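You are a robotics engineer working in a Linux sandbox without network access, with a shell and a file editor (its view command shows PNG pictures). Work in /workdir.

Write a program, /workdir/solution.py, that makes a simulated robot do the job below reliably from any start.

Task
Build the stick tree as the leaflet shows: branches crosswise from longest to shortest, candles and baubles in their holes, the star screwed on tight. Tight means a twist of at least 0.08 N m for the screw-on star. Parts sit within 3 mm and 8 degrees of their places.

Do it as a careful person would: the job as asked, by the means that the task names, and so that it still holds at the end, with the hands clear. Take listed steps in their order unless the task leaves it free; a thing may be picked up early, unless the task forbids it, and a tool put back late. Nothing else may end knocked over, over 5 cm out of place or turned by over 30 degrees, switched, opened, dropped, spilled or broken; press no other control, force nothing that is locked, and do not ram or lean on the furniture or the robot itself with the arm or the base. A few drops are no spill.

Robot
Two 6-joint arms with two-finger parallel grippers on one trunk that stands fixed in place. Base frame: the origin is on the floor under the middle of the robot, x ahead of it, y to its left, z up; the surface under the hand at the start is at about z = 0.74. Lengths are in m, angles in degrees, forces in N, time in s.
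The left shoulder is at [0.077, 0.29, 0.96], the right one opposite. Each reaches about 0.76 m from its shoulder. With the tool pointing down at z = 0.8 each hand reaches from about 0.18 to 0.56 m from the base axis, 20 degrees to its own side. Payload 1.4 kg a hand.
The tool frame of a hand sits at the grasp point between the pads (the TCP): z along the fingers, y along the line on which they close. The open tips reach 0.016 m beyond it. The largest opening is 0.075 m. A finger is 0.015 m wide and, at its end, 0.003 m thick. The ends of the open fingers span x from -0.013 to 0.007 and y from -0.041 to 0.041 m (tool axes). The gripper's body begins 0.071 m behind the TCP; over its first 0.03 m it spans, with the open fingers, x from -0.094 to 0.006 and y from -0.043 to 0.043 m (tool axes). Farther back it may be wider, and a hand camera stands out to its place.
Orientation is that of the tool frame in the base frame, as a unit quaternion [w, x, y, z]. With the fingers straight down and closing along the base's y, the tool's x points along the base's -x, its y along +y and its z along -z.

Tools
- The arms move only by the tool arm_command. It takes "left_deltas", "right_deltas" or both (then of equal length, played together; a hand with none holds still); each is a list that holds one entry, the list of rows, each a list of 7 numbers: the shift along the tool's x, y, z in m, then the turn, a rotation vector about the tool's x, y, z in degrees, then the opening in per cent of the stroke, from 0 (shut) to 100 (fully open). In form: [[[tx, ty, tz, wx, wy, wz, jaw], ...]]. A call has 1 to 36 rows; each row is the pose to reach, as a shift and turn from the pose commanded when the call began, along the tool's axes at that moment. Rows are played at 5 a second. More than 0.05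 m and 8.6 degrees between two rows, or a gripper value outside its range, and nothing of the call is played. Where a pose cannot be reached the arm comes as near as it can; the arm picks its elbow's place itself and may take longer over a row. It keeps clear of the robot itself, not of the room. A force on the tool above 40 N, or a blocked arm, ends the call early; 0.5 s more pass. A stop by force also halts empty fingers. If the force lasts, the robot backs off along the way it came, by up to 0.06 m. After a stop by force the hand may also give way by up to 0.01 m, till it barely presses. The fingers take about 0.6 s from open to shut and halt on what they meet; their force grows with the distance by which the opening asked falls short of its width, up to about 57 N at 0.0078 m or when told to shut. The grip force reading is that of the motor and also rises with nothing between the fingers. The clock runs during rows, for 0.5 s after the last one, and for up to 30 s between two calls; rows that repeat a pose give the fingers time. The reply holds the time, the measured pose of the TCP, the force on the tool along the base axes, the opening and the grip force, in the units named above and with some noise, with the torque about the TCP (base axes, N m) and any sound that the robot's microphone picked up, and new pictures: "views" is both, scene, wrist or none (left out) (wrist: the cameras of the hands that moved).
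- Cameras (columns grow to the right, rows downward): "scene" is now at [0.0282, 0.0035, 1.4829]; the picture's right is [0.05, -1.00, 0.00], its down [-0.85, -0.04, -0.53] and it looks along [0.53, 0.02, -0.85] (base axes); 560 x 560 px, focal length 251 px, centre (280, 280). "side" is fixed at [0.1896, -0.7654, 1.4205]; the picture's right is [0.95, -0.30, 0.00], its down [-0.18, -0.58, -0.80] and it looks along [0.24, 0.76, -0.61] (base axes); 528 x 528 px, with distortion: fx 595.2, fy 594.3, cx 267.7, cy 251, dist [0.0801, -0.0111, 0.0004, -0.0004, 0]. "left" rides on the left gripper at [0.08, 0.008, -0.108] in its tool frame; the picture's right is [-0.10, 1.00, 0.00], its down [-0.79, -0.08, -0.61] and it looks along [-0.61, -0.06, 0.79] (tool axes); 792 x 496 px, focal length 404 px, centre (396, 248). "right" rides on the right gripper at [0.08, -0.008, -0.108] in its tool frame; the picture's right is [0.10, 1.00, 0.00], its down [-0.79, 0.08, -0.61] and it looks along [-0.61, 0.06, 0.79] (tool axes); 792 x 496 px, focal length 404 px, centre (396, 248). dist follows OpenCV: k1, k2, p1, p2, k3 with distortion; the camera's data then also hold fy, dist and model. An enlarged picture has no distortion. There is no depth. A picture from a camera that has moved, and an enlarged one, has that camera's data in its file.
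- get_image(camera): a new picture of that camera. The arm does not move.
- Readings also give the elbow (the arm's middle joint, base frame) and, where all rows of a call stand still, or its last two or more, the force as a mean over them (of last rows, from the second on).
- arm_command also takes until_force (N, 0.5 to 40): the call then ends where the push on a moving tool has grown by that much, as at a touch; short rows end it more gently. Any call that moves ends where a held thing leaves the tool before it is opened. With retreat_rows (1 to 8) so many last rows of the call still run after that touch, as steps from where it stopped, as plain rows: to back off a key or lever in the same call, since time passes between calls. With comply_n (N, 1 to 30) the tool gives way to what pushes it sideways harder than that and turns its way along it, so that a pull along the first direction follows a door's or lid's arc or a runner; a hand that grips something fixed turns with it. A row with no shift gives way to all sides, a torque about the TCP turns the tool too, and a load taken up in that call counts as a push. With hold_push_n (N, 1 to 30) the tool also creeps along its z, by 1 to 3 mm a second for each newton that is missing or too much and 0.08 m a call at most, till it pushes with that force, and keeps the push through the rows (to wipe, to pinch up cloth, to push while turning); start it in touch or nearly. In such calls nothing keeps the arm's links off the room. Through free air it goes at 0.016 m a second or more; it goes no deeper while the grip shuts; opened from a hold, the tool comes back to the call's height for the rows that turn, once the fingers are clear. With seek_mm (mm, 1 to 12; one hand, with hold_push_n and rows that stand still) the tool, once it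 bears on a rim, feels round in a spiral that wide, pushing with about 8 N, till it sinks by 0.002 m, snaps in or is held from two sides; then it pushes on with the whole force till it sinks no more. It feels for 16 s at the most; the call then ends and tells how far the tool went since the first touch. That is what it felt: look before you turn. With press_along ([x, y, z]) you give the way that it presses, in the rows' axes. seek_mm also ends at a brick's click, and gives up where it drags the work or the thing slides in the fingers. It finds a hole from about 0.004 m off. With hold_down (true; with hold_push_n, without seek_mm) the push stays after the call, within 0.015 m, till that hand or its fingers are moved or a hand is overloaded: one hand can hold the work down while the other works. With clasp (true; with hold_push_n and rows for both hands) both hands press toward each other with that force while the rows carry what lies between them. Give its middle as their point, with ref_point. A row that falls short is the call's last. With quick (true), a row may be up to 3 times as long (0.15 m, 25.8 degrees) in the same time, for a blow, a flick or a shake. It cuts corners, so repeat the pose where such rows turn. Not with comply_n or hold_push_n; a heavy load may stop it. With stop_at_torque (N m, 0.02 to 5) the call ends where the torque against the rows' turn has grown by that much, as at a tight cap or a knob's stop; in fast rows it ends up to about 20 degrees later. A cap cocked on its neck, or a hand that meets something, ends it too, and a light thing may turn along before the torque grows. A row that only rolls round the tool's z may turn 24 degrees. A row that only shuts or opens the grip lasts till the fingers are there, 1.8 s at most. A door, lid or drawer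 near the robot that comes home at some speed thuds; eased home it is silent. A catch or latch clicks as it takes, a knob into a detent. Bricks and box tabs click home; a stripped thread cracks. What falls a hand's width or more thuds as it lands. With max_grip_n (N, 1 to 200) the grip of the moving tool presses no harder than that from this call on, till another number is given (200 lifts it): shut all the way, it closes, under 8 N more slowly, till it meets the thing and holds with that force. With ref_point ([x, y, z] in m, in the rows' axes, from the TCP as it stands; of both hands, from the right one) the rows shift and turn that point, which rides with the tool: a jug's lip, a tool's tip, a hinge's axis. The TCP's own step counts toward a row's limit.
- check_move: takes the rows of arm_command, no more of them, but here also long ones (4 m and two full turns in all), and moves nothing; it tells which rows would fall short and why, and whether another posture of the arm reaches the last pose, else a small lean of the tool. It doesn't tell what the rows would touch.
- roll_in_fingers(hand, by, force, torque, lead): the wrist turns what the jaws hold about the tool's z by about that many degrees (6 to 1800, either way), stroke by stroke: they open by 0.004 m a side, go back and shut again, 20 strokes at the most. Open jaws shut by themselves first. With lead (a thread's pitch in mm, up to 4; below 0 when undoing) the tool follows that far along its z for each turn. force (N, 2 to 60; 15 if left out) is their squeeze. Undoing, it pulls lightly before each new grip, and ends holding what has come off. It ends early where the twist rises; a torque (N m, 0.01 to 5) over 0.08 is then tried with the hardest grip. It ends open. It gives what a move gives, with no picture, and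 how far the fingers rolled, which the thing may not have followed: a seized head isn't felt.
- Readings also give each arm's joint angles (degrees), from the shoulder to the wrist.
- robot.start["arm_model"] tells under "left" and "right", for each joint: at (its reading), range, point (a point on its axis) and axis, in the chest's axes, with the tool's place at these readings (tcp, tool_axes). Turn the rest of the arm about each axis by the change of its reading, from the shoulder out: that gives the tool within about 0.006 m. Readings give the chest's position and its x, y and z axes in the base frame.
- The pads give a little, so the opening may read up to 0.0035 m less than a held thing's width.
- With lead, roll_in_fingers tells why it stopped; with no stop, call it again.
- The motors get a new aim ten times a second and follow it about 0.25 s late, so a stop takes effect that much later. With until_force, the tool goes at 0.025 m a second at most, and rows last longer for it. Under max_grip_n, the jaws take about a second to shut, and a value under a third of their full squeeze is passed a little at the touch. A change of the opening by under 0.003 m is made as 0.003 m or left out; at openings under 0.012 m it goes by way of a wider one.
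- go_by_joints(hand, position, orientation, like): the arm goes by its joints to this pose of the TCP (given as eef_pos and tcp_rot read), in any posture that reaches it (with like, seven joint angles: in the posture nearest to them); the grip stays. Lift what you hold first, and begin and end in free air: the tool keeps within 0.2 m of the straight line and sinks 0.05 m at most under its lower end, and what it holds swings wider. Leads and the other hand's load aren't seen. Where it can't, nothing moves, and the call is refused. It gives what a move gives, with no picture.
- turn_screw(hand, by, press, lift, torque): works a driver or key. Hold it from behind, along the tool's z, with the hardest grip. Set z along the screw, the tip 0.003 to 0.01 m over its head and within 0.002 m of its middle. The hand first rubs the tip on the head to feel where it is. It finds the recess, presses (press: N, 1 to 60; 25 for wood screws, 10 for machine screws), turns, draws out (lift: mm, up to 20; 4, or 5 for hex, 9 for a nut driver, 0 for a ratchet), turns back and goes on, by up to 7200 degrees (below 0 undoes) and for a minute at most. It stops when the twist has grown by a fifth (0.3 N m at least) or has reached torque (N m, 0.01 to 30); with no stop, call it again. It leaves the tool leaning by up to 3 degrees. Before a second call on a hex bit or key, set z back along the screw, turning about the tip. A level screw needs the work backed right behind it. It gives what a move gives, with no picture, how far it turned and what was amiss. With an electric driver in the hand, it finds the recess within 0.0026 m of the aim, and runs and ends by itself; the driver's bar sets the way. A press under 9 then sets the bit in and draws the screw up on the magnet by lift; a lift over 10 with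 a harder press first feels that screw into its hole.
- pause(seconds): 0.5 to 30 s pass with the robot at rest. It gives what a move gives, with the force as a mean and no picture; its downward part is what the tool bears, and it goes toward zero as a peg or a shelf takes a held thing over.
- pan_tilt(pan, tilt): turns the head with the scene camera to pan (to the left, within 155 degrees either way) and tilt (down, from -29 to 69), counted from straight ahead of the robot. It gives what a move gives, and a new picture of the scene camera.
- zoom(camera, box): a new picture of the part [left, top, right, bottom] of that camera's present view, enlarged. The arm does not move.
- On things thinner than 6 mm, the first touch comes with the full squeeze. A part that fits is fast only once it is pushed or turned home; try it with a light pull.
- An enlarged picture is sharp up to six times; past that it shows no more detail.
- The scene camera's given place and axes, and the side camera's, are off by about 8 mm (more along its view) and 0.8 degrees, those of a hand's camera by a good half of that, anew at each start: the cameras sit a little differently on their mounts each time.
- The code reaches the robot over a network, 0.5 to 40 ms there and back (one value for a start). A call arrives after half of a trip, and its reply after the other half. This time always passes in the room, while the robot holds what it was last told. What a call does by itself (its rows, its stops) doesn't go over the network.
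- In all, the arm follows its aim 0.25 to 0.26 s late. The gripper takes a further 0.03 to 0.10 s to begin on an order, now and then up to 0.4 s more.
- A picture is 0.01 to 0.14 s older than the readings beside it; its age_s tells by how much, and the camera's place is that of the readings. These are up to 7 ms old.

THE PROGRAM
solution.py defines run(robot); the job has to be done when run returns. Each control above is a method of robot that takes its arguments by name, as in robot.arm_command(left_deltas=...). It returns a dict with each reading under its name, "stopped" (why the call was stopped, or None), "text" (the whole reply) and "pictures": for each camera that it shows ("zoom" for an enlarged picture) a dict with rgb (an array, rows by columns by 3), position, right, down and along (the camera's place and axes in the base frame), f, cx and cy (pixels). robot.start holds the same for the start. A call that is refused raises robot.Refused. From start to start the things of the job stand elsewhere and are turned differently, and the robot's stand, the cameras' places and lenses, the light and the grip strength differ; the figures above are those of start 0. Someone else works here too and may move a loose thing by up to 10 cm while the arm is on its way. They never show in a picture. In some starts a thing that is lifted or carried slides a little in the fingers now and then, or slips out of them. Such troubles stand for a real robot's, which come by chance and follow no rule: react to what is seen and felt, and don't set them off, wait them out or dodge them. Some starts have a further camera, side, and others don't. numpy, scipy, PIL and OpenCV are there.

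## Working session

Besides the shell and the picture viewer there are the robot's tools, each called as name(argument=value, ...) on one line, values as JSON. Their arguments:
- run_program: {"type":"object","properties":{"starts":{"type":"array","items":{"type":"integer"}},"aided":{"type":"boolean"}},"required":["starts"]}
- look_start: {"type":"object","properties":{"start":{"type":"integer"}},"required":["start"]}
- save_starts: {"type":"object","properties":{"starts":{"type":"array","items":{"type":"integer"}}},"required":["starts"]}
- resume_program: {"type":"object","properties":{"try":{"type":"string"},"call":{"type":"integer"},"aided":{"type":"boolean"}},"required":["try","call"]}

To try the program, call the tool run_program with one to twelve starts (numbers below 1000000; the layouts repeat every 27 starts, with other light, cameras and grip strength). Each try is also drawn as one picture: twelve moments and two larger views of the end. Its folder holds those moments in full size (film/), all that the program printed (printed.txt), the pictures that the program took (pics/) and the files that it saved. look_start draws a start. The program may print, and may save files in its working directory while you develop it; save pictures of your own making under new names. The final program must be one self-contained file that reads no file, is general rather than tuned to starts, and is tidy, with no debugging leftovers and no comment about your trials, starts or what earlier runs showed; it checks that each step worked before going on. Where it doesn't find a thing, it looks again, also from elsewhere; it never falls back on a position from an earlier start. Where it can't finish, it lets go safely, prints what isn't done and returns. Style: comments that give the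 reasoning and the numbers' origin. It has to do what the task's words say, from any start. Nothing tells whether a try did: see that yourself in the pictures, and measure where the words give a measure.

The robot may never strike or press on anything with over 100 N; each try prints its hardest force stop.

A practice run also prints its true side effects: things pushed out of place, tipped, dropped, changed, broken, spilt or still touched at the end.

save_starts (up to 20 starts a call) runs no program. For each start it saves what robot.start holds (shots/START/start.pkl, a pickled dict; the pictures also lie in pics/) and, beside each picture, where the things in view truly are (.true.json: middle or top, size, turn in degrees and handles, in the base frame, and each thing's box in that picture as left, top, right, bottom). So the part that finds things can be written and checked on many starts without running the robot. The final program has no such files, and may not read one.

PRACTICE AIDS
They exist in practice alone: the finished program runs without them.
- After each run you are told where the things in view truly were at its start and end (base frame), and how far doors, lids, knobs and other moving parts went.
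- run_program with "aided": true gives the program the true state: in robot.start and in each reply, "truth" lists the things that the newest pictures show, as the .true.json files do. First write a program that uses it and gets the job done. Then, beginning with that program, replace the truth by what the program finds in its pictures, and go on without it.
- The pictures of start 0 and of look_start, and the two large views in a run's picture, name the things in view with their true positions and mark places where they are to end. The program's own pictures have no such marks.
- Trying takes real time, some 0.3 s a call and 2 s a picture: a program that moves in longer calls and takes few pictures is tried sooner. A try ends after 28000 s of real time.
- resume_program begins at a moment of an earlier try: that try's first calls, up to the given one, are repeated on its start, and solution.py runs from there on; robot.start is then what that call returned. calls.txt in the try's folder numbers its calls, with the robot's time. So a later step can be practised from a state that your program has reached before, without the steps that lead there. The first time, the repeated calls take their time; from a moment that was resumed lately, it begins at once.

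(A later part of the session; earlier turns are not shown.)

```bash
cd /workdir && cat src/survey.py src/xa.py src/devlog.py; cat t76.py; cat t74.py
```

```text
# ---------------------------------------------------------------- finding the parts

BOARD_TOP = 0.749  # the task gives the table at 0.74; the arms' calibration takes up any difference


def stitched(pictures):
    """Enlarged pictures from one camera as one picture, blended where they overlap."""
    f = pictures[0]["f"]
    spans = np.array([[-p["cx"], -p["cy"], p["rgb"].shape[1] - p["cx"], p["rgb"].shape[0] - p["cy"]]
                      for p in pictures]) * [[f / p["f"]] for p in pictures]
    corner = spans[:, :2].min(0)
    size = tuple(int(v) for v in spans[:, 2:].max(0) - corner)
    total = np.zeros((size[1], size[0], 4), np.float32)
    for picture, span in zip(pictures, spans):
        ramps = [np.minimum(np.arange(1, n + 1), np.arange(n, 0, -1)) for n in picture["rgb"].shape[:2]]
        weight = np.outer(*ramps).astype(np.float32)[..., None]
        k = f / picture["f"]
        move = np.column_stack([k * np.eye(2), span[:2] - corner + (k - 1) / 2])
        total += cv2.warpAffine(np.dstack([picture["rgb"] * weight, weight]), move, size)
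    rgb = np.rint(total[..., :3] / np.maximum(total[..., 3:], 1e-6)).astype(np.uint8)
    return dict(pictures[0], rgb=rgb, cx=-corner[0], cy=-corner[1])


def patches(mask, least):
    """The pixels (column, row) of each connected patch with at least so many, largest first."""
    count, labels, stats, _ = cv2.connectedComponentsWithStats(mask.astype(np.uint8))
    found = []
    for i in sorted(range(1, count), key=lambda i: -stats[i, 4]):
        x, y, w, h, area = stats[i]
        if area >= least:
            found.append(np.argwhere(labels[y:y + h, x:x + w] == i)[:, ::-1] + (x, y))
    return found


def silhouettes(view, things, grow=0):
    """The pixels that the things cover."""
    mask = np.zeros(view.rgb.shape[:2], np.uint8)
    for thing in things:
        for corners in thing.shape.corners:
            uv, depth = view.project(apply(thing.T, corners))
            if depth.min() > 0.02:
                cv2.fillConvexPoly(mask, cv2.convexHull(np.rint(uv).astype(np.int32)), 1)
    return cv2.dilate(mask, np.ones((2 * grow + 1,) * 2, np.uint8)) > 0


def agreement(traces):
    """The share of all the traces' points that lie on a clear colour step."""
    weights = [t.weight.sum() for t in traces]
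    return float(np.dot(weights, [t.agreement() for t in traces]) / max(sum(weights), 8))


def best_fit(views, guesses, others, search, keep=3):
    """The guess that suits the views best once it is fitted, with its agreement."""
    if len(guesses) > keep:
        def promise(guess):
            traces = [Trace(view, guess, others, max(4, view.pixels(search / 2, guess.p)), 5) for view in views]
            return sum(t.weight.sum() * t.best_shift(1)[1] for t in traces if t.n) / max(8, sum(t.weight.sum() for t in traces))
        guesses = sorted(guesses, key=promise, reverse=True)[:keep]
    scores = []
    for guess in guesses:
        before, pairs = guess.T, [(view, guess) for view in views]
        scores.append(agreement(fit(pairs, others, search, (3, 2, 1.2), 5)) - 0.006 * surprise(guess, before))
    return guesses[int(np.argmax(scores))], max(scores)


def find_foot(view):
    """The foot's pose from the red patch that comes nearest to its plate's size, or None."""
    found = []
    for pixels in patches(paint_match(view.soft, "red") > 0.5, 100):
        (x, y), sides, angle = cv2.minAreaRect(view.on_level(pixels, BOARD_TOP + 0.018)[:, :2].astype(np.float32))
        found.append((abs(np.array(sides) - 0.118).max(), pose(rot_z(wrap(angle, 90)), (x, y, BOARD_TOP))))
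    misfit, T = min(found, key=lambda f: f[0], default=(1, None))
    return T if misfit < 0.025 else None


def find_leaflet(view, frame):
    """The leaflet, at the pose behind the board where its outline is whitest inside against outside."""
    corners = leaflet_card(np.eye(4)).shape.corners[0][:4]
    rim = np.vstack([np.linspace(a, b, 12)[1:-1] for a, b in zip(corners, np.roll(corners, -1, 0))])
    inward = 0.04 * (corners.mean(0) - rim)
    places = np.array([(x, y, -BOARD_HEIGHT) for x in np.arange(0.15, 0.38, 0.005) for y in np.arange(-0.3, 0.4, 0.007)])
    found = []
    for yaw in np.arange(-30, 31, 1.5):
        points = apply(frame, places[:, None, None] + np.stack([rim + inward, rim - inward], 1) @ rot_z(yaw).T)
        white = view.colours(view.project(points)[0]) @ (-1, 0, 2)
        merit = np.tanh((white[..., 0] - white[..., 1]) / 60).sum(1)
        found.append((merit.max(), pose(rot_z(yaw), places[merit.argmax()])))
    return leaflet_card(frame @ max(found, key=lambda f: f[0])[1])


class Bench:
    """All that is known of the table: what is fixed, the loose parts and the parts that are built in."""

    def __init__(self, frame):
        self.frame = frame
        self.fixed = fixtures(frame)
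        self.room = [surroundings(frame), robot_stand()]
        self.foot = part("foot", frame.copy(), None)
        self.loose, self.built = [], []
        # With their margin, ways through free air keep over the height of a lying part, in case one is not known.
        self.carpet = Thing(Shape().box((1.2, 3.0), -0.3, 0.014, (0.385, 0)), frame)

    def things(self, but=()):
        return [t for t in self.fixed + [self.foot] + self.built + self.loose if not any(t is b for b in but)]

    def floor(self, p):
        """The height of the board or table under a point."""
        x, y, _ = apply(inv(self.frame), p)
        return BOARD_TOP if -0.170 < x < 0.149 and abs(y) < 0.4 else BOARD_TOP - BOARD_HEIGHT

    def on_floor(self, view, uv, height):
        """Where a sight line is `height` above the board or table."""
        return view.on_level(uv, self.floor(view.on_level(uv, BOARD_TOP + height)) + height)

    def on_table(self, p):
        x, y, _ = apply(inv(self.frame), p)
        return -0.26 < x < 0.45 and abs(y) < 0.75

    def rack_holes(self):
        """Each hole's rack, and the pose of an ornament in it."""
        return [(rack, rack.T @ pose(None, (0, y, RACK_HEIGHT - STEM_LENGTH)))
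                for rack in self.fixed if rack.name == "rack" for y in RACK_HOLES]

    def unexplained(self, view, mask, least, covers):
        """Patches in a mask, of at least `least` square metres, that no known thing accounts for."""
        found = []
        for pixels in patches(mask & ~silhouettes(view, [t for t in self.things() if t.name != "board"], 2), 12):
            p = view.on_level(pixels.mean(0), BOARD_TOP + 0.01)
            area = len(pixels) * (np.linalg.norm(p - view.camera.p) / view.f) ** 2
            ahead = (p - view.camera.p) @ view.camera.T[:3, 2] > 0
            if ahead and area > least and self.on_table(p) and not hidden(view.camera.p, p[None], covers, 0)[0]:
                found.append((pixels, area))
        return found

    def branch_guesses(self, view, names, covers):
        """For each square hole in green, and each green patch, the branches that could lie there."""
        for pixels, _ in self.unexplained(view, paint_match(view.soft, "green") > 0.5, 4e-4, covers):
            mask = np.zeros(view.rgb.shape[:2], np.uint8)
            mask[pixels[:, 1], pixels[:, 0]] = 1
            filled = np.zeros_like(mask)
            cv2.drawContours(filled, cv2.findContours(mask, cv2.RETR_EXTERNAL, cv2.CHAIN_APPROX_SIMPLE)[0], -1, 1, -1)
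            scale = view.f / np.linalg.norm(view.on_level(pixels.mean(0), BOARD_TOP) - view.camera.p)
            dark = (filled > 0) & (view.soft[..., 1] < 0.5 * np.percentile(view.soft[mask > 0, 1], 70))
            holes = [h.mean(0) for h in patches(dark, 6e-5 * scale ** 2) if np.ptp(h, axis=0).max() < 0.024 * scale]
            for seed, height in [(h, BRANCH_HEIGHT) for h in holes] + [(pixels.mean(0), 0.013)]:
                # Its heading is the one along which a strip stays green farthest to both sides.
                p = view.on_level(seed, BOARD_TOP + height)
                yaws, steps = np.radians(np.arange(0, 180, 1.5)), np.arange(-0.14, 0.1401, 0.002)
                along = np.column_stack([np.cos(yaws), np.sin(yaws), 0 * yaws])[:, None, None]
                strip = p + along * steps[:, None, None] + np.cross(UP, along) * np.array([-0.009, 0.009])[:, None]
                uv = np.clip(np.rint(view.project(strip)[0]).astype(int), 0, view.size - 1)
                green = filled[uv[..., 1], uv[..., 0]].all(2)
                reach = np.array([side[:, len(steps) // 2:].cumprod(1).sum(1) for side in (green, green[:, ::-1])])
                best = np.flatnonzero(reach.sum(0) >= reach.sum(0).max() - 2)
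                yaw = np.degrees(np.angle(np.exp(2j * yaws[best]).sum()) / 2)
                lengths = 0.004 * reach[:, best].max(1) - 0.006
                rolls = (0,) if height == BRANCH_HEIGHT else (0, np.pi / 2)
                yield [part(name, pose(rot_z(yaw) @ rot([roll, 0, 0]), (*p[:2], BOARD_TOP + 0.009)))
                       for name in names for roll in rolls if abs(SHAPES[name].length - lengths).min() < 0.02]

    def postures(self, eye, ball):
        """A bauble whose ball is on the line from `eye` to `ball` stands on its stem, or lies with the stem any way round."""
        def at(z):
            return eye + (ball - eye) * (z - eye[2]) / (ball[2] - eye[2])

        ways = [(np.eye(3), BALL_CENTRE)] + [(rot_z(yaw) @ resting("bauble")[0], BALL_RADIUS) for yaw in range(0, 360, 12)]
        return [part("bauble", pose(R, at(self.floor(at(BOARD_TOP + height)) + height) - BALL_CENTRE * R[:, 2]), FOUND_LYING if i else FOUND)
                for i, (R, height) in enumerate(ways)]

    def weigh_postures(self, view, bauble, covers):
        """One view may show neither a bauble's thin stem nor how high its ball is, so the views vote on its posture."""
        guesses, others = self.postures(bauble.found_from, apply(bauble.T, BALL_CENTRE * UP)), self.things([bauble]) + covers
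        millimetre = 0.001 * view.f / np.linalg.norm(bauble.p - view.camera.p)
        traces = [Trace(view, guess, others, 3 + int(3 * millimetre), 2 * millimetre) for guess in guesses]
        shares = np.array([trace.best_shift(1 + int(millimetre))[1] if trace.n else 0 for trace in traces])
        votes = (shares - 0.2) * [trace.weight.sum() for trace in traces]  # stray edges give about 0.2
        if votes.max() > 3:
            bauble.votes = 0.9 * bauble.votes + votes + 3.0 * (np.arange(len(votes)) == 0)  # a shadow may pass for a stem
            best = guesses[np.argmax(bauble.votes)]
            if best.T[:3, 2] @ bauble.T[:3, 2] < 0.95:
                bauble.score = agreement(fit([(view, best)], others, 0.003, (2, 1.2), 4))
                bauble.T, bauble.doubt = best.T, FOUND

    def guesses(self, view, kind, names, covers):
        """Groups of poses, each group for one place where a part of this kind may be."""
        if kind == "branch":
            yield from self.branch_guesses(view, names, covers)
        elif kind == "rod":
            yield [part(kind, self.fixed[0].T.copy(), SEATED)]
        elif kind == "candle":
            yield from ([part(kind, T, SEATED)] for _, T in self.rack_holes())
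        elif kind == "bauble":
            for pixels, area in self.unexplained(view, paint_match(view.soft, "red") > 0.5, 0.8e-4, covers):
                if area < 6e-4:
                    bauble = self.postures(view.camera.p, view.on_level(pixels.mean(0), BOARD_TOP))[0]
                    bauble.found_from = view.camera.p
                    self.weigh_postures(view, bauble, covers)
                    yield [bauble]
        elif kind == "star":
            # In bright light the star is as pale as the wood, but always yellower than what is round it.
            yellow = np.clip(view.soft[..., :2].min(2) - view.soft[..., 2], 0, 255).astype(np.uint8)
            mask = yellow > cv2.medianBlur(yellow, 2 * int(0.08 * view.f) + 1) + 22.0
            for pixels, area in self.unexplained(view, mask, 4e-4, covers):
                p = self.on_floor(view, pixels.mean(0), 0.010) - 0.004 * UP
                turns = [rot_z(yaw) @ LYING @ rot_z(90) for yaw in range(0, 360, 12)]
                if area < 25e-4:
                    yield [part(kind, pose(R, p - 0.032 * R[:, 2])) for R in turns]

    def find_tree(self, view, covers, least=0.002):
        """Follow the foot, with all that is built on it, if it has gone farther than `least`. Returns the fit's score."""
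        tries = []
        for search, turn in ((0.004, 0), (0.004, -8), (0.03, 0), (0.03, -25), (0.03, 25), (0.11, 0)):
            move = turned(np.eye(4), np.radians(turn) * UP, self.foot.p)
            foot = part("foot", move @ self.foot.T, ((search, search, 0.0001), (0.02, 0.02, 5)))
            riders = [Thing(t.shape, move @ t.T, carrier=foot) for t in self.built]
            tries.append((agreement(fit([(view, foot)], riders + self.fixed + covers, search, (5, 3, 2, 1.2), 5)), foot.T))
            if tries[-1][0] > 0.7:
                break
        score, T = max(tries, key=lambda t: t[0])
        far, turn = gap(T, self.foot.T)
        if score > 0.45 and max(far, turn / 1000) > least:  # a degree moves its edges by a millimetre
            for thing in self.built:
                thing.T, thing.doubt = T @ inv(self.foot.T) @ thing.T, TOUCHED
            self.foot.T, self.foot.doubt = T, SLID
        return score

    def look_over(self, view, wanted, covers):
        """Bring the parts up to date from a view. `wanted` names all that should lie about."""
        covers = covers + self.room[1:]
        self.find_tree(view, covers)
        for thing in list(self.loose):
            trace, = fit([(view, thing.copy(NUDGED))], self.things([thing]) + covers, 0, (1.5,), 5)
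            if trace.n > 0.4 * trace.expected > 0 and trace.agreement() < (0.45 if thing.name == "bauble" else 0.7):
                self.loose.remove(thing)
        for kind in ("branch", "star", "bauble", "candle", "rod"):
            for _ in range(2):  # a part that lies against another shows better once that one is known
                missing = [name for name in self.missing(wanted) if name.startswith(kind)]
                groups = self.guesses(view, kind, sorted(set(missing)), covers) if missing else ()
                found = [best_fit([view], group, self.things() + covers, 0.004, 4) for group in groups if group]
                for thing, score in sorted(found, key=lambda f: -f[1]):
                    if score > 0.45 and thing.name in missing and not self.taken(thing):
                        thing.score = score
                        self.loose.append(thing)
                        missing.remove(thing.name)

    def missing(self, wanted):
        return list((Counter(wanted) - Counter(t.name for t in self.loose)).elements())

    def taken(self, thing):
        """Whether another part already fills this one's middle."""
        middle = np.append(apply(thing.T, thing.shape.beads[:, :3].mean(0)), 0)[None]
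        return bool(self.loose + self.built) and Solids(self.loose + self.built).gap(middle) < 0.001
def run(robot):
    robot = DEV.log = _Log(robot)
    job = Job(robot)
    try:
        job.wake()
        DEV.save(job, 'awake')
        job.build()
        print('DONE')
    except (Trouble, robot.Refused) as trouble:
        print('FAILED', trouble, [s.name for s in job.empty_seats()])
    for arm in job.arms.values():
        try: job.park(arm)
        except Trouble as t: print('park', t)
import pickle as _pk, time as _tm
class _Log:
    """Development only: keeps every call and reply."""
    def __init__(s, robot):
        s._r = robot; s.start = robot.start; s.Refused = robot.Refused; s.n = 0
        s.part = 0; s.f = open('log00.pkl', 'wb'); s._w('start', {}, robot.start)
    def _w(s, name, kw, r, wall=0):
        r = dict(r); P = {}
        for c, p in (r.get('pictures') or {}).items():
            p = dict(p); p['jpg'] = cv2.imencode('.jpg', p.pop('rgb'), [cv2.IMWRITE_JPEG_QUALITY, 95, cv2.IMWRITE_JPEG_SAMPLING_FACTOR, cv2.IMWRITE_JPEG_SAMPLING_FACTOR_444])[1].tobytes(); P[c] = p
        r['pictures'] = P; r['wall'] = wall; r['cpu'] = _tm.process_time()
        _pk.dump((s.n, name, kw, r), s.f); s.f.flush()
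        if s.f.tell() > 30e6: s.f.close(); s.part += 1; s.f = open('log%02d.pkl' % s.part, 'wb')
    def note(s, tag, **kw):
        _pk.dump((s.n, 'note', dict(kw, tag=tag), {}), s.f); s.f.flush()
    def __getattr__(s, name):
        fn = getattr(s._r, name)
        def call(**kw):
            t = _tm.time(); r = fn(**kw); s.n += 1; s._w(name, kw, r, _tm.time() - t); return r
        return call
np.set_printoptions(precision=4, suppress=True, linewidth=170)
class _Dev:
    log = None; k = 0; out = None
    def say(s, *a):
        if s.out is None: s.out = open('dev.txt', 'w')
        print('[%d]' % (s.log.n if s.log else 0), *a, file=s.out, flush=True)
    def look(s, rig, views, traces):
        rec = []
        for v in views:
            pts = []
            for t in traces:
                if t.view is v and t.n:
                    uv = v.project(apply(t.thing.T, t.local))[0]; pts.append(np.column_stack([uv, (t.trust > 0.2) & (abs(t.misfit()[0]) < 1.5)]).astype(np.float32))
            rec.append((v.camera.name, np.vstack(pts) if pts else np.zeros((0, 3)), v.camera.T.copy()))
        things = {id(t.thing): t.thing for t in traces if t.n}
        if s.log: s.log.note('look', views=rec, things=[(t.name, t.T.copy(), t.seen, t.score) for t in things.values()])
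    def save(s, job, tag):
        def th(t): return None if t is None else (t.name, t.T, t.doubt, {k: v for k, v in t.__dict__.items() if k not in ('shape', 'carrier')})
        A = {h: {k: (th(v) if k == 'held' else v) for k, v in a.__dict__.items()} for h, a in job.arms.items()}
        st = dict(arms=A, frame=job.bench.frame, card=job.bench.room[2].T, foot=th(job.bench.foot), loose=[th(t) for t in job.bench.loose], built=[th(t) for t in job.bench.built], head=th(job.head), lens=job.head_lens, extra=dict(tight=job.tight), seats=[None if x.thing is None else job.bench.built.index(x.thing) for x in job.seats])
        _pk.dump(st, open('state_%s_%d.pkl' % (tag, s.log.n + s.base), 'wb')); s.say('saved', tag, s.log.n + s.base)
    base = 0
    def load(s, cls, robot, path):
        st = _pk.load(open(path, 'rb')); job = cls.__new__(cls); job.robot = robot; job.rng = np.random.default_rng(2); s.base = int(path.split('_')[-1][:-4])
        def th(x):
            if x is None: return None
            t = Thing(SHAPES.get(x[0]), x[1]); t.__dict__.update(x[3]); return t
        job.arms = {}
        for h, d in st['arms'].items():
            a = Arm.__new__(Arm); a.__dict__.update(d); a.held = th(d['held']); job.arms[h] = a
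        job.bench = Bench(st['frame']); job.bench.room.append(leaflet_card(st.get('card', st['frame'] @ pose(None, (0.2, 0.2, -0.009))))); job.bench.foot = th(st['foot']); job.bench.loose = [th(t) for t in st['loose']]; job.bench.built = [th(t) for t in st['built']]
        job.head = th(st['head']); job.head_lens = st['lens']; job.seats = leaflet(); job.safe = {}; job.tight = st["extra"].get("tight", False)
        for x, i in zip(job.seats, st.get('seats', range(len(job.bench.built)))): x.thing = None if i is None else job.bench.built[i]
        return job
DEV = _Dev()
from t74 import *
TRUE={'2':(.449,.05),'0':(.449,0),'18':(.499,-.05),'9':(.449,-.05)}
def solve(run,h,mode,verbose=0,cap0=8,lam0=0.003,free=(1,0)):
    job=state(run,'n9' if run[-1]!='9' else 'awake'); a=job.arms[h]; M=job.bench.frame@inv(pose(None,(*TRUE[run[9:]],.749))); D=data(run,h)
    for o in D:
        a.read=o['read']; o['W']=np.linalg.cholesky(np.linalg.inv(o['cov']+a.camera_terms()[2])).T; o['w']=weight_on_joints(h,o['read'])
    sp=MODEL_SPREAD.copy(); sp[BASE]=[.02,.02,.01,.02,.02,.03]; sp[MOUNT]=[.001]*3+[.005]*3; sp=np.r_[sp,5*free[0]+1e-6,.01*free[1]+1e-7]; mean=np.r_[MODEL_MEAN,cap0,lam0]
    def dq(x,q):
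        J=jacobian(h,q); tw=spread_at(forward(h,q)[:3,3]-a.shoulder)@x[BASE]
        d=np.linalg.solve(J.T@J+x[31]**2*np.eye(6),J.T@tw); size=np.linalg.norm(d) if 'norm' in mode else abs(d).max()
        s=min(1,np.radians(x[30])/size); return d*s,s
    def true(x,o):
        q=o['read']+x[OFFSET]+x[SAG]*o['w']+x[LASH]*o['lash']
        d,s=dq(x,o['read'] if 'read' in mode else q)
        for _ in range(4 if 'true' in mode or 'enc' in mode or 'mid' in mode else 0): d,s=dq(x,(q if 'true' in mode else o['read'])+d*(.5 if 'mid' in mode else 1))
        return M@forward(h,q+d)@a.camera_mount@pose(rot(x[MOUNT][3:]),x[MOUNT][:3]),s
    wt=np.ones(len(D))
    def res(x): return np.r_[np.concatenate([w*o['W']@difference(o['T'],true(x,o)[0]) for o,w in zip(D,wt)]),(x-mean)/sp]
    x=np.r_[a.model,mean[30:]]; x[BASE]=difference(inv(M)@a.base@pose(None,a.shoulder),pose(None,a.shoulder))
    for _ in range(3):
        x=least_squares(res,x,x_scale=sp,max_nfev=5).x; chi=np.array([np.sum((o['W']@difference(o['T'],true(x,o)[0]))**2) for o in D]); wt=1/np.sqrt(1+chi/30)
    print(run[4:],h,mode,'chi',np.percentile(chi,[50,90,100]).round(1),'sum %.0f'%(30*np.log(1+chi/30)).sum(),'B',(x[BASE]*1000).round(1),'off',np.degrees(x[:6]).round(1),'sag',np.degrees(x[7:11]).round(2),'cap %.1f lam %.4f'%tuple(x[30:]),flush=True)
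    for i in np.argsort([true(x,o)[1] for o in D])[:verbose]: print('     ',D[i]['n'],'s %.2f'%true(x,D[i])[1],chi[i].round(),(difference(D[i]['T'],true(x,D[i])[0])*1000).round(1))
if __name__=='__main__':
    for mode in sys.argv[1:]: solve('025_start2','left',mode)
from rp import *
from scipy.optimize import least_squares
def data(run,h): return [o for o in pickle.load(open('tmp/cams_%s.pkl'%run,'rb')) if o['hand']==h and o['score']>0.78 and o['pts']>150]
def batch(run,h,mount=(0.0003,0.1),gain=1e-6,sine=1e-6,show=False):
    a=state(run,'awake').arms[h]; D=data(run,h); sp=MODEL_SPREAD.copy(); sp[MOUNT]=[mount[0]]*3+[np.radians(mount[1])]*3
    sp=np.r_[sp,[gain]*6,[sine]*12]; mean=np.r_[MODEL_MEAN,np.zeros(18)]; x=np.r_[a.model,np.zeros(18)]
    for it in range(6):
        a.model=x[:30]; a.adopt(); A=np.diag(1/sp**2); g=(mean-x)/sp**2; R=[]; chi=[]
        for o in D:
            q=o['read']; X=np.hstack([np.diag(q),np.diag(np.sin(2*q)),np.diag(np.cos(2*q))]); a.read=q+X@x[30:]; a.lash=o['lash']; T,H,rest=a.camera_terms(); H=np.hstack([H,H[:,:6]@X])
            r=difference(o['T'],T); W=np.linalg.inv(o['cov']+rest); c=r@W@r; w=1/(1+c/20) if it else 1
            A+=w*H.T@W@H; g+=w*H.T@W@r; chi.append(c); R.append(apply(o['T']@inv(a.mount),(0,0,0))-apply(T@inv(a.mount),(0,0,0)))
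        x=x+np.linalg.solve(A,g)
    chi=np.array(chi); print(run[4:],h,len(D),'chi',np.percentile(chi,[50,90,100]).round(1),'off',np.degrees(x[:6]).round(1),'sag',np.degrees(x[7:11]).round(2),'mount',(x[24:30]*1000).round(1),'gain',x[30:36].round(3) if gain>1e-5 else '','sine' if sine>1e-5 else '',np.degrees(x[36:]).round(1) if sine>1e-5 else '')
    if show:
        for i in np.argsort(-chi)[:show]: print('    ',D[i]['n'],chi[i].round(),(R[i]*1000).round(1),np.degrees(D[i]['read']).round(),D[i]['held'],'%.2f'%D[i]['score'])
if __name__=='__main__':
  for run in ('025_start2','025_start9','025_start0','025_start18'):
    for h in HANDS:
        batch(run,h,show=3*(run[-2:]=='t2')); batch(run,h,(0.005,1)); batch(run,h,(0.005,1),0.02)
```

```bash
cd /workdir && cp -r src src_bak9 && cat ed.py rp.py t73.py t71.py && cat src/plan.py
```

```text
def sub(name,*pairs,many=False):
    path='/workdir/src/%s.py'%name; s=open(path).read()
    for a,b in zip(pairs[::2],pairs[1::2]):
        assert s.count(a)==1 or (s.count(a) and many),(path,a,s.count(a))
        s=s.replace(a,b)
    open(path,'w').write(s)
def cut(name,start,end,new):
    path='/workdir/src/%s.py'%name; s=open(path).read(); a=s.index(start); b=s.index(end,a+1) if end else len(s)
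    open(path,'w').write(s[:a]+new+s[b:])
"""replay helpers: a fake robot that answers picture calls from a log"""
from dv import *
import types
load_src('head','kin','shapes','fit','parts','body','survey','eye','arm','rig','plan','scout','handle','job','devlog',g=globals())
DEV.out=sys.stdout
def P(p): return dict(p,rgb=p['rgb'])
def zooms(L,n):
    Z=[]
    for e in [x for x in L if x[0]<=n and x[1]!='note'][::-1]:
        if e[1]=='zoom': Z.insert(0,P(e[3]['pictures']['zoom']))
        elif Z: break
    return stitched(Z)
def state(run,tag):
    return DEV.load(Job,None,sorted(glob.glob('/workdir/runs/%s*/state_%s_*.pkl'%(run,tag)))[0])
"""clean camera poses against the true scene"""
from rp import *
import time
run=sys.argv[1]; L=load_log(run); job=state(run,'awake'); b=job.bench
def tl(r):
    T=r.get('truth') or []
    if isinstance(T,dict): T=T.get('things') or [t for v in T.values() for t in (v['things'] if isinstance(v,dict) else v)]
    return T
rod=[t for t in tl(L[0][3]) if 'rod' in t['name']][0]
M=b.frame@inv(pose(None,np.array([*rod['centre'][:2],0.749])-[0.125,0.075,0]))
br={}; pics={}; out=[]; lastq={h:np.zeros(6) for h in HANDS}; lag={h:None for h in HANDS}; going={h:np.zeros(6) for h in HANDS}
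for e in L:
    if e[1]!='note':
        for t in tl(e[3]):
            if 'branch' in t['name']: br[int(np.argmin(abs(np.array(BRANCH_LENGTHS)-t['size'][0])))]=t
        for h in HANDS:
            if h+'_eef_pos' in e[3]: job.arms[h].read=read_angles(e[3],h); job.arms[h].opening=max(0,e[3][h+'_gripper_width'])
        pics.update(e[3].get('pictures') or {})
    elif e[2]['tag']=='lag':
        h=e[2]['hand']; lag[h]=e[2]; going[h]=np.where(e[2]['going']!=0,e[2]['going'],going[h])
    elif e[2]['tag']=='look':
        for name,pts,T in e[2]['views']:
            if name not in HANDS: continue
            a=job.arms[name]
            if abs(a.read-lastq[name]).max()<0.12: continue
            lastq[name]=a.read.copy(); p=P(pics[name]); a.read=nearest_angles(name,told_pose(p)@inv(a.told_mount),a.read)
            foot=[t for t in e[2]['things'] if t[0]=='foot']
            best=None; rng=np.random.default_rng(0)
            for k in range(5):
                th=[t for t in b.fixed]+[part('foot',foot[0][1] if foot else b.frame,((.001,.001,.0001),(.02,.02,1)))]
                th+=[part('branch %d'%(i+1),M@pose(rot_z(t['yaw']),t['centre']),((.0004,.0004,.0003),(.4,.4,.4))) for i,t in br.items() if t['tilt']<1.5]
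                c=Thing(None,T@pose(rot(rng.normal(size=3)*0.02*(k>1))),(0.01,2)); v=View(p,c)
                tr=fit([(v,t) for t in th if v.shows(t)],th+job.covers({name:c})+b.room[1:],0.002 if k==0 else 0.015,(3,2,1.2) if k==0 else (6,4,3,2,1.2)); s=agreement(tr)
                if best is None or s>best[0]: best=s,c.T,c.covariance,sum(t.n for t in tr)
                if s>0.8: break
            out.append(dict(n=e[0],hand=name,read=a.read.copy(),lash=going[name].copy(),held=lag[name] and lag[name]['held'],score=best[0],T=best[1],cov=best[2],pts=best[3],used=T))
pickle.dump(out,open('tmp/cams_%s.pkl'%run,'wb')); print(run,len(out),np.percentile([o['score'] for o in out],[5,25,50]))
from rp import *
import time
def at(job,C,n,hand):
    a=job.arms[hand]; k=max(i for i in C if i<n and hand+'_eef_pos' in C[i][3]); a.read=read_angles(C[k][3],hand); a.opening=C[k][3][hand+'_gripper_width']; a.lash*=0
    k=max(i for i in C if i<=n and hand in (C[i][3].get('pictures') or {}))
    return P(C[k][3]['pictures'][hand])
if __name__=='__main__':
    job=state('025_start2','n9'); C=calls('025_start2'); ims=[]
    for h in HANDS: print(h,np.degrees(job.arms[h].model[:18]).reshape(3,6).round(2),job.arms[h].model[18:].reshape(2,6)*1000, np.degrees(np.sqrt(np.diag(job.arms[h].doubt))[:12]).round(2))
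    for n,h in ((346,'left'),(348,'left'),(351,'right')):
        at(job,C,n,OTHER[h]); p=at(job,C,n,h); a=job.arms[h]; cam=a.camera(); T0=cam.T; print(n,np.degrees(a.q).round(),'sig',(np.sqrt(np.diag(cam.doubt))*1000).round(1))
        best=None; rng=np.random.default_rng(0)
        for k in range(8):
            c=Thing(None,T0@pose(rot(rng.normal(size=3)*0.02*(k>0))),(0.01,2)); v=View(p,c); th=[t.copy() for t in job.bench.things() if v.shows(t)]
            tr=fit([(v,t) for t in th],job.covers({h:c}),0.015,(6,4,3,2,1.2)); s=agreement(tr)
            if best is None or s>best[0]: best=s,c.T,draw(v,tr,0.55,n)
        print('  ',best[0],(difference(best[1],T0)*1000).round(1)); ims.append(best[2])
        J=a.camera_terms()[1][:,:6]; print('   as joints',np.degrees(np.linalg.solve(J,difference(best[1],T0))).round(2), 'weights',weight_on_joints(h,a.q))
    sheet(ims,cols=3)
# ---------------------------------------------------------------- choosing how to hold a part

STAND_OFF = 0.045  # a hand comes in and leaves over this length
MEASURED = 2.0  # a hold that has been measured may be this much tighter than one that is only planned


class Hold:
    """The tool's pose T in a part's frame: turned by R, with the part's point `at` at `contact` between the pads."""

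    def __init__(self, R, at, contact, width, cost):
        self.T, self.width, self.cost = pose(R, np.subtract(at, R @ contact)), width, cost


def down_to(R, at, floor, up):
    """Where `at` lies between the pads when the fingertips are 3 mm above `floor`, measured along `up`."""
    lowest = (FINGER[:, :3] * (1, 0, 1) @ (R.T @ up) - FINGER[:, 3]).min()
    return R.T @ up * (np.dot(at, up) - floor - 0.003 + lowest)


def all_holds(name):
    """The holds for a part. Fingers that lean by some 40 degrees reach both the table and the tree, and their
    camera sees the hole, so other leans cost more; those near 90 are for setting up a part that lies."""
    if name == "rod":
        for pitch, height in itertools.product((55, 65, 75, 85, 95, 110), (0.075, 0.1, 0.125)):
            for flip in (0, 180) if pitch > 80 else (0,):
                yield Hold(tool_axes(0, pitch) @ rot_z(flip), height * UP, (-0.002, 0, 0.004 if pitch < 70 else 0.011),
                           ROD_WIDTH, abs(pitch - 55) / 30 + 10 * height)
    elif name == "candle":
        for pitch, height in itertools.product((0, 15, 30, 40, 50, 56, 62, 70, 80, 90, 110), (0.036, 0.045)):
            for flip in (0, 180) if pitch > 80 else (0,):
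                deep = 0.007 if pitch < 60 and height < 0.04 else 0.012
                yield Hold(tool_axes(0, pitch) @ rot_z(flip), height * UP, (-0.002, 0, deep),
                           CANDLE_WIDTH, (abs(pitch - 40) / 25) ** 1.5 + 100 * (height - 0.036))
    elif name == "bauble":
        middle, width, corner = BALL_CENTRE * UP, 2 * BALL_RADIUS, (0.0005, 0, 0.012)
        for pitch, roll in itertools.product((-30, -15, 0, 15, 30, 40, 50, 60, 70, 85, 100), (0, 20, -20, 40, -40)):
            cost = (abs(pitch - 40) / 35) ** 1.5 + abs(roll) / 15
            for flip in (0, 180) if pitch > 65 and not roll else (0,):
                yield Hold(tool_axes(0, pitch) @ rot_z(roll + flip), middle, (-0.0015, 0, 0.0105 if pitch < 55 else 0.0115), width, cost)
            if 15 < pitch < 70 and not roll:  # a ball that sits on a rack leaves room only for the fingertips' corners
                yield Hold(tool_axes(0, pitch), middle, corner, width, cost + 1)
        # Behind the tree the hand has to lean out sideways. Up to 42 degrees the stem passes the lower fingertip.
        for pitch, roll in itertools.product((25, 33, 40), (60, -60, 75, -75, 90, -90)):
            yield Hold(tool_axes(0, pitch) @ rot_z(roll), middle, corner, width, 2.5)
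    elif name == "star":
        # It is taken across two tips. Only the level pair serves on the tree; the others are for moving it.
        for pitch, turn, flip in itertools.product((40, 50, 60, 70, 80, 90, 105, 120, 135), (0, 72, -72, 144, -144), (0, 180)):
            about = rot([0, np.radians(turn), 0])
            R = about @ tool_axes(90, pitch) @ rot_z(flip)
            at = STAR_CENTRE * UP + about[:, 2] * STAR_OUTER * math.sin(math.pi / 10)
            up = R.T @ (0, -1, 0)
            x = -0.002 - 0.005 * up[0]  # toward the fingertip's lower corner
            z = (down_to(R, at, -STAR_THICKNESS / 2, R @ up) @ up - x * up[0]) / up[2]
            if z < 0.016:
                yield Hold(R, at, (x, 0, z), STAR_SPAN, abs(pitch - 70) / 30 + 2 * (turn != 0))
    else:
        # It is held off its middle, as the gripper's body has to pass the rod. It may lie on its side, or so
        # close to the board's edge that only its upper half can be taken.
        ways = ((0, BRANCH_WIDTH, BRANCH_HEIGHT / 2, 0), (0, BRANCH_WIDTH, BRANCH_HEIGHT / 2 - BOARD_HEIGHT + 0.001, 1.5),
                (90, BRANCH_HEIGHT, BRANCH_WIDTH / 2, 3), (-90, BRANCH_HEIGHT, BRANCH_WIDTH / 2, 3))
        offs = [off for off in (-0.06, -0.025, 0, 0.012, 0.022, 0.035, 0.05, 0.062, 0.075, 0.088) if abs(off) < SHAPES[name].length / 2 - 0.012]
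        for pitch, off, (roll, width, down, cost) in itertools.product((-30, -15, 0, 15, 22, 28, 35, 42, 50), offs, ways):
            turn = rot([np.radians(roll), 0, 0])
            R, at = turn @ tool_axes(0, pitch), np.array([-off, 0, 0])
            contact = down_to(R, at, -down, turn[:, 2]) + R.T @ (0.006 * math.sin(np.radians(pitch)), 0, 0)
            yield Hold(R, at, contact, width, cost + abs(pitch - 38) / 30 + 15 * abs(off - 0.03))


@lru_cache(maxsize=None)
def holds(name):
    """The holds in which the part stays clear of the gripper's body, cheapest first."""
    body = PALM["left"], FINGER[FINGER[:, 2] < -0.04] * (1, 0, 1, 1)
    solids = Solids([part(name, np.eye(4))])
    return sorted((h for h in all_holds(name) if solids.gap(moved_beads(h.T, np.vstack(body))) > 0.008),
                  key=lambda h: h.cost)


@lru_cache(maxsize=None)
def twins(name, seated=False):
    """The turns that leave a part as it is. A star that is being seated may face any way."""
    step = 90 if name == "rod" else 5 if name == "candle" and seated else 15 if name in ("candle", "bauble") or seated and name == "star" else 180
    return [pose(rot_z(a)) for a in range(0, 360, step)]


def way_out(tool):
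    """Halfway between up and back along the fingers, and parallel to the pads."""
    way = UP - tool[:3, 2]
    return unit(way - tool[:3, 1] * (way @ tool[:3, 1]))


def stand_off(tool, length=STAND_OFF):
    return shifted(tool, length * way_out(tool))


class Reach:
    """An arm at a spot: the part's pose T, how far each finger stands off it when open, and what that costs."""

    def __init__(self, arm, hold, spot, T, play, cost):
        self.arm, self.hold, self.T, self.play, self.cost = arm, hold, T, play, cost
        self.lift, self.swing = spot.lift, spot.swing
        self.opening = min(FULL_OPENING, hold.width + 2 * max(play, 0.0018))  # the least step of the jaws is 3 mm

    def tools(self):
        """Poses that the tool passes through there."""
        tool = self.T @ self.hold.T
        return ([stand_off(tool)] + [shifted(tool, h * UP) for h in np.arange(0, self.lift + 0.03, 0.02)] +
                [self.T @ pose(rot_z(-a)) @ self.hold.T for a in range(15, self.swing + 1, 15)])


def tightness(solids, beads, tool):
    """Below 1 where there is room: the fingertips need 1.3 mm, and what is farther from them more, up to 10 mm."""
    need = np.minimum(0.0008 + 0.035 * np.linalg.norm(beads[:, :3] - tool[:3, 3], axis=1), 0.01)
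    return float((need / np.maximum(solids.gaps(beads), 1e-6)).max())


class Spot:
    """Where a hand is to take or leave a part: at one of `poses`, held `lift` higher on the way, and turned
    there clockwise by `swing` degrees."""

    def __init__(self, name, poses, lift, solids, seated=False, swing=0):
        self.name, self.lift, self.solids, self.swing, self.known = name, lift, solids, swing, {}
        self.poses = [(T @ turn, i) for i, T in enumerate(poses) for turn in twins(name, seated)
                      if solids["left"].gap(moved_beads(shifted(T @ turn, lift * UP), SHAPES[name].beads)) > 0.001]

    def reach(self, arm, hold):
        if (arm, hold) not in self.known:
            self.known[arm, hold] = self.cheapest(arm, hold)
        return self.known[arm, hold]

    def cheapest(self, arm, hold, tightest=1.0):
        """The best way for an arm to come here with a hold and to leave again, or None. Later poses cost more."""
        options, solids, best = [], self.solids[arm.hand], None
        for T, rank in self.poses:
            tool = T @ hold.T
            qs = [arm.solve(tool) if tool[2, 2] < 0.2 else None]
            if arm.room(qs[0]) > 3:
                qs += [arm.solve(stand_off(tool)), arm.solve(shifted(tool, self.lift * UP))]
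                qs += [arm.solve(T @ pose(rot_z(-a)) @ hold.T) for a in range(30, self.swing + 1, 30)]
                room = min(map(arm.room, qs))
                # With the elbow nearly straight or the wrist bent far to a side, small moves need large turns.
                if room > 3:
                    clumsy = (28 / elbow_bend(qs[0])) ** 2 + 0.3 / math.cos(max(abs(qs[0][4]), abs(qs[-1][4]))) ** 2
                    options.append((6 / room + clumsy + 0.5 * rank, T, tool, qs))
        for cost, T, tool, qs in sorted(options, key=lambda o: o[0]):
            whole = None
            for play in (0.0006, 0.002, 0.004, 0.008):
                carried = hand_beads(arm.hand, min(FULL_OPENING, hold.width + 2 * play))
                tight = tightness(solids, moved_beads(tool, carried), tool)
                if tight > tightest or best and cost + 0.25 + 3 * max(tight, whole or 0) ** 2 > best.cost - 0.1:
                    break
                whole = whole or max(tightness(solids, arm.beads(q, carried), arm.tool(q))
                                     for q in qs + [(qs[0] + qs[1]) / 2, (qs[0] + qs[2]) / 2])
                total = cost + 0.002 / max(play, 0.001) + 3 * max(tight, whole) ** 2
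                if whole < tightest and (best is None or total < best.cost):
                    best = Reach(arm, hold, self, T, play, total)
        return best


def best_move(arms, *spots, limit=16.0):
    """The cheapest arm and hold that serve at all the spots: its cost and a Reach for each spot, or None."""
    best = None
    for hold, arm in itertools.product(holds(spots[0].name), arms):
        cost, found = hold.cost, []
        for spot in spots:
            # No spot costs less than 0.7, which saves trying most holds.
            reach = spot.reach(arm, hold) if cost + 0.7 * (len(spots) - len(found)) < limit else None
            if reach is None:
                break
            found.append(reach)
            cost += reach.cost
        if len(found) == len(spots) and cost < limit:
            best, limit = (cost, *found), cost
    return best
```

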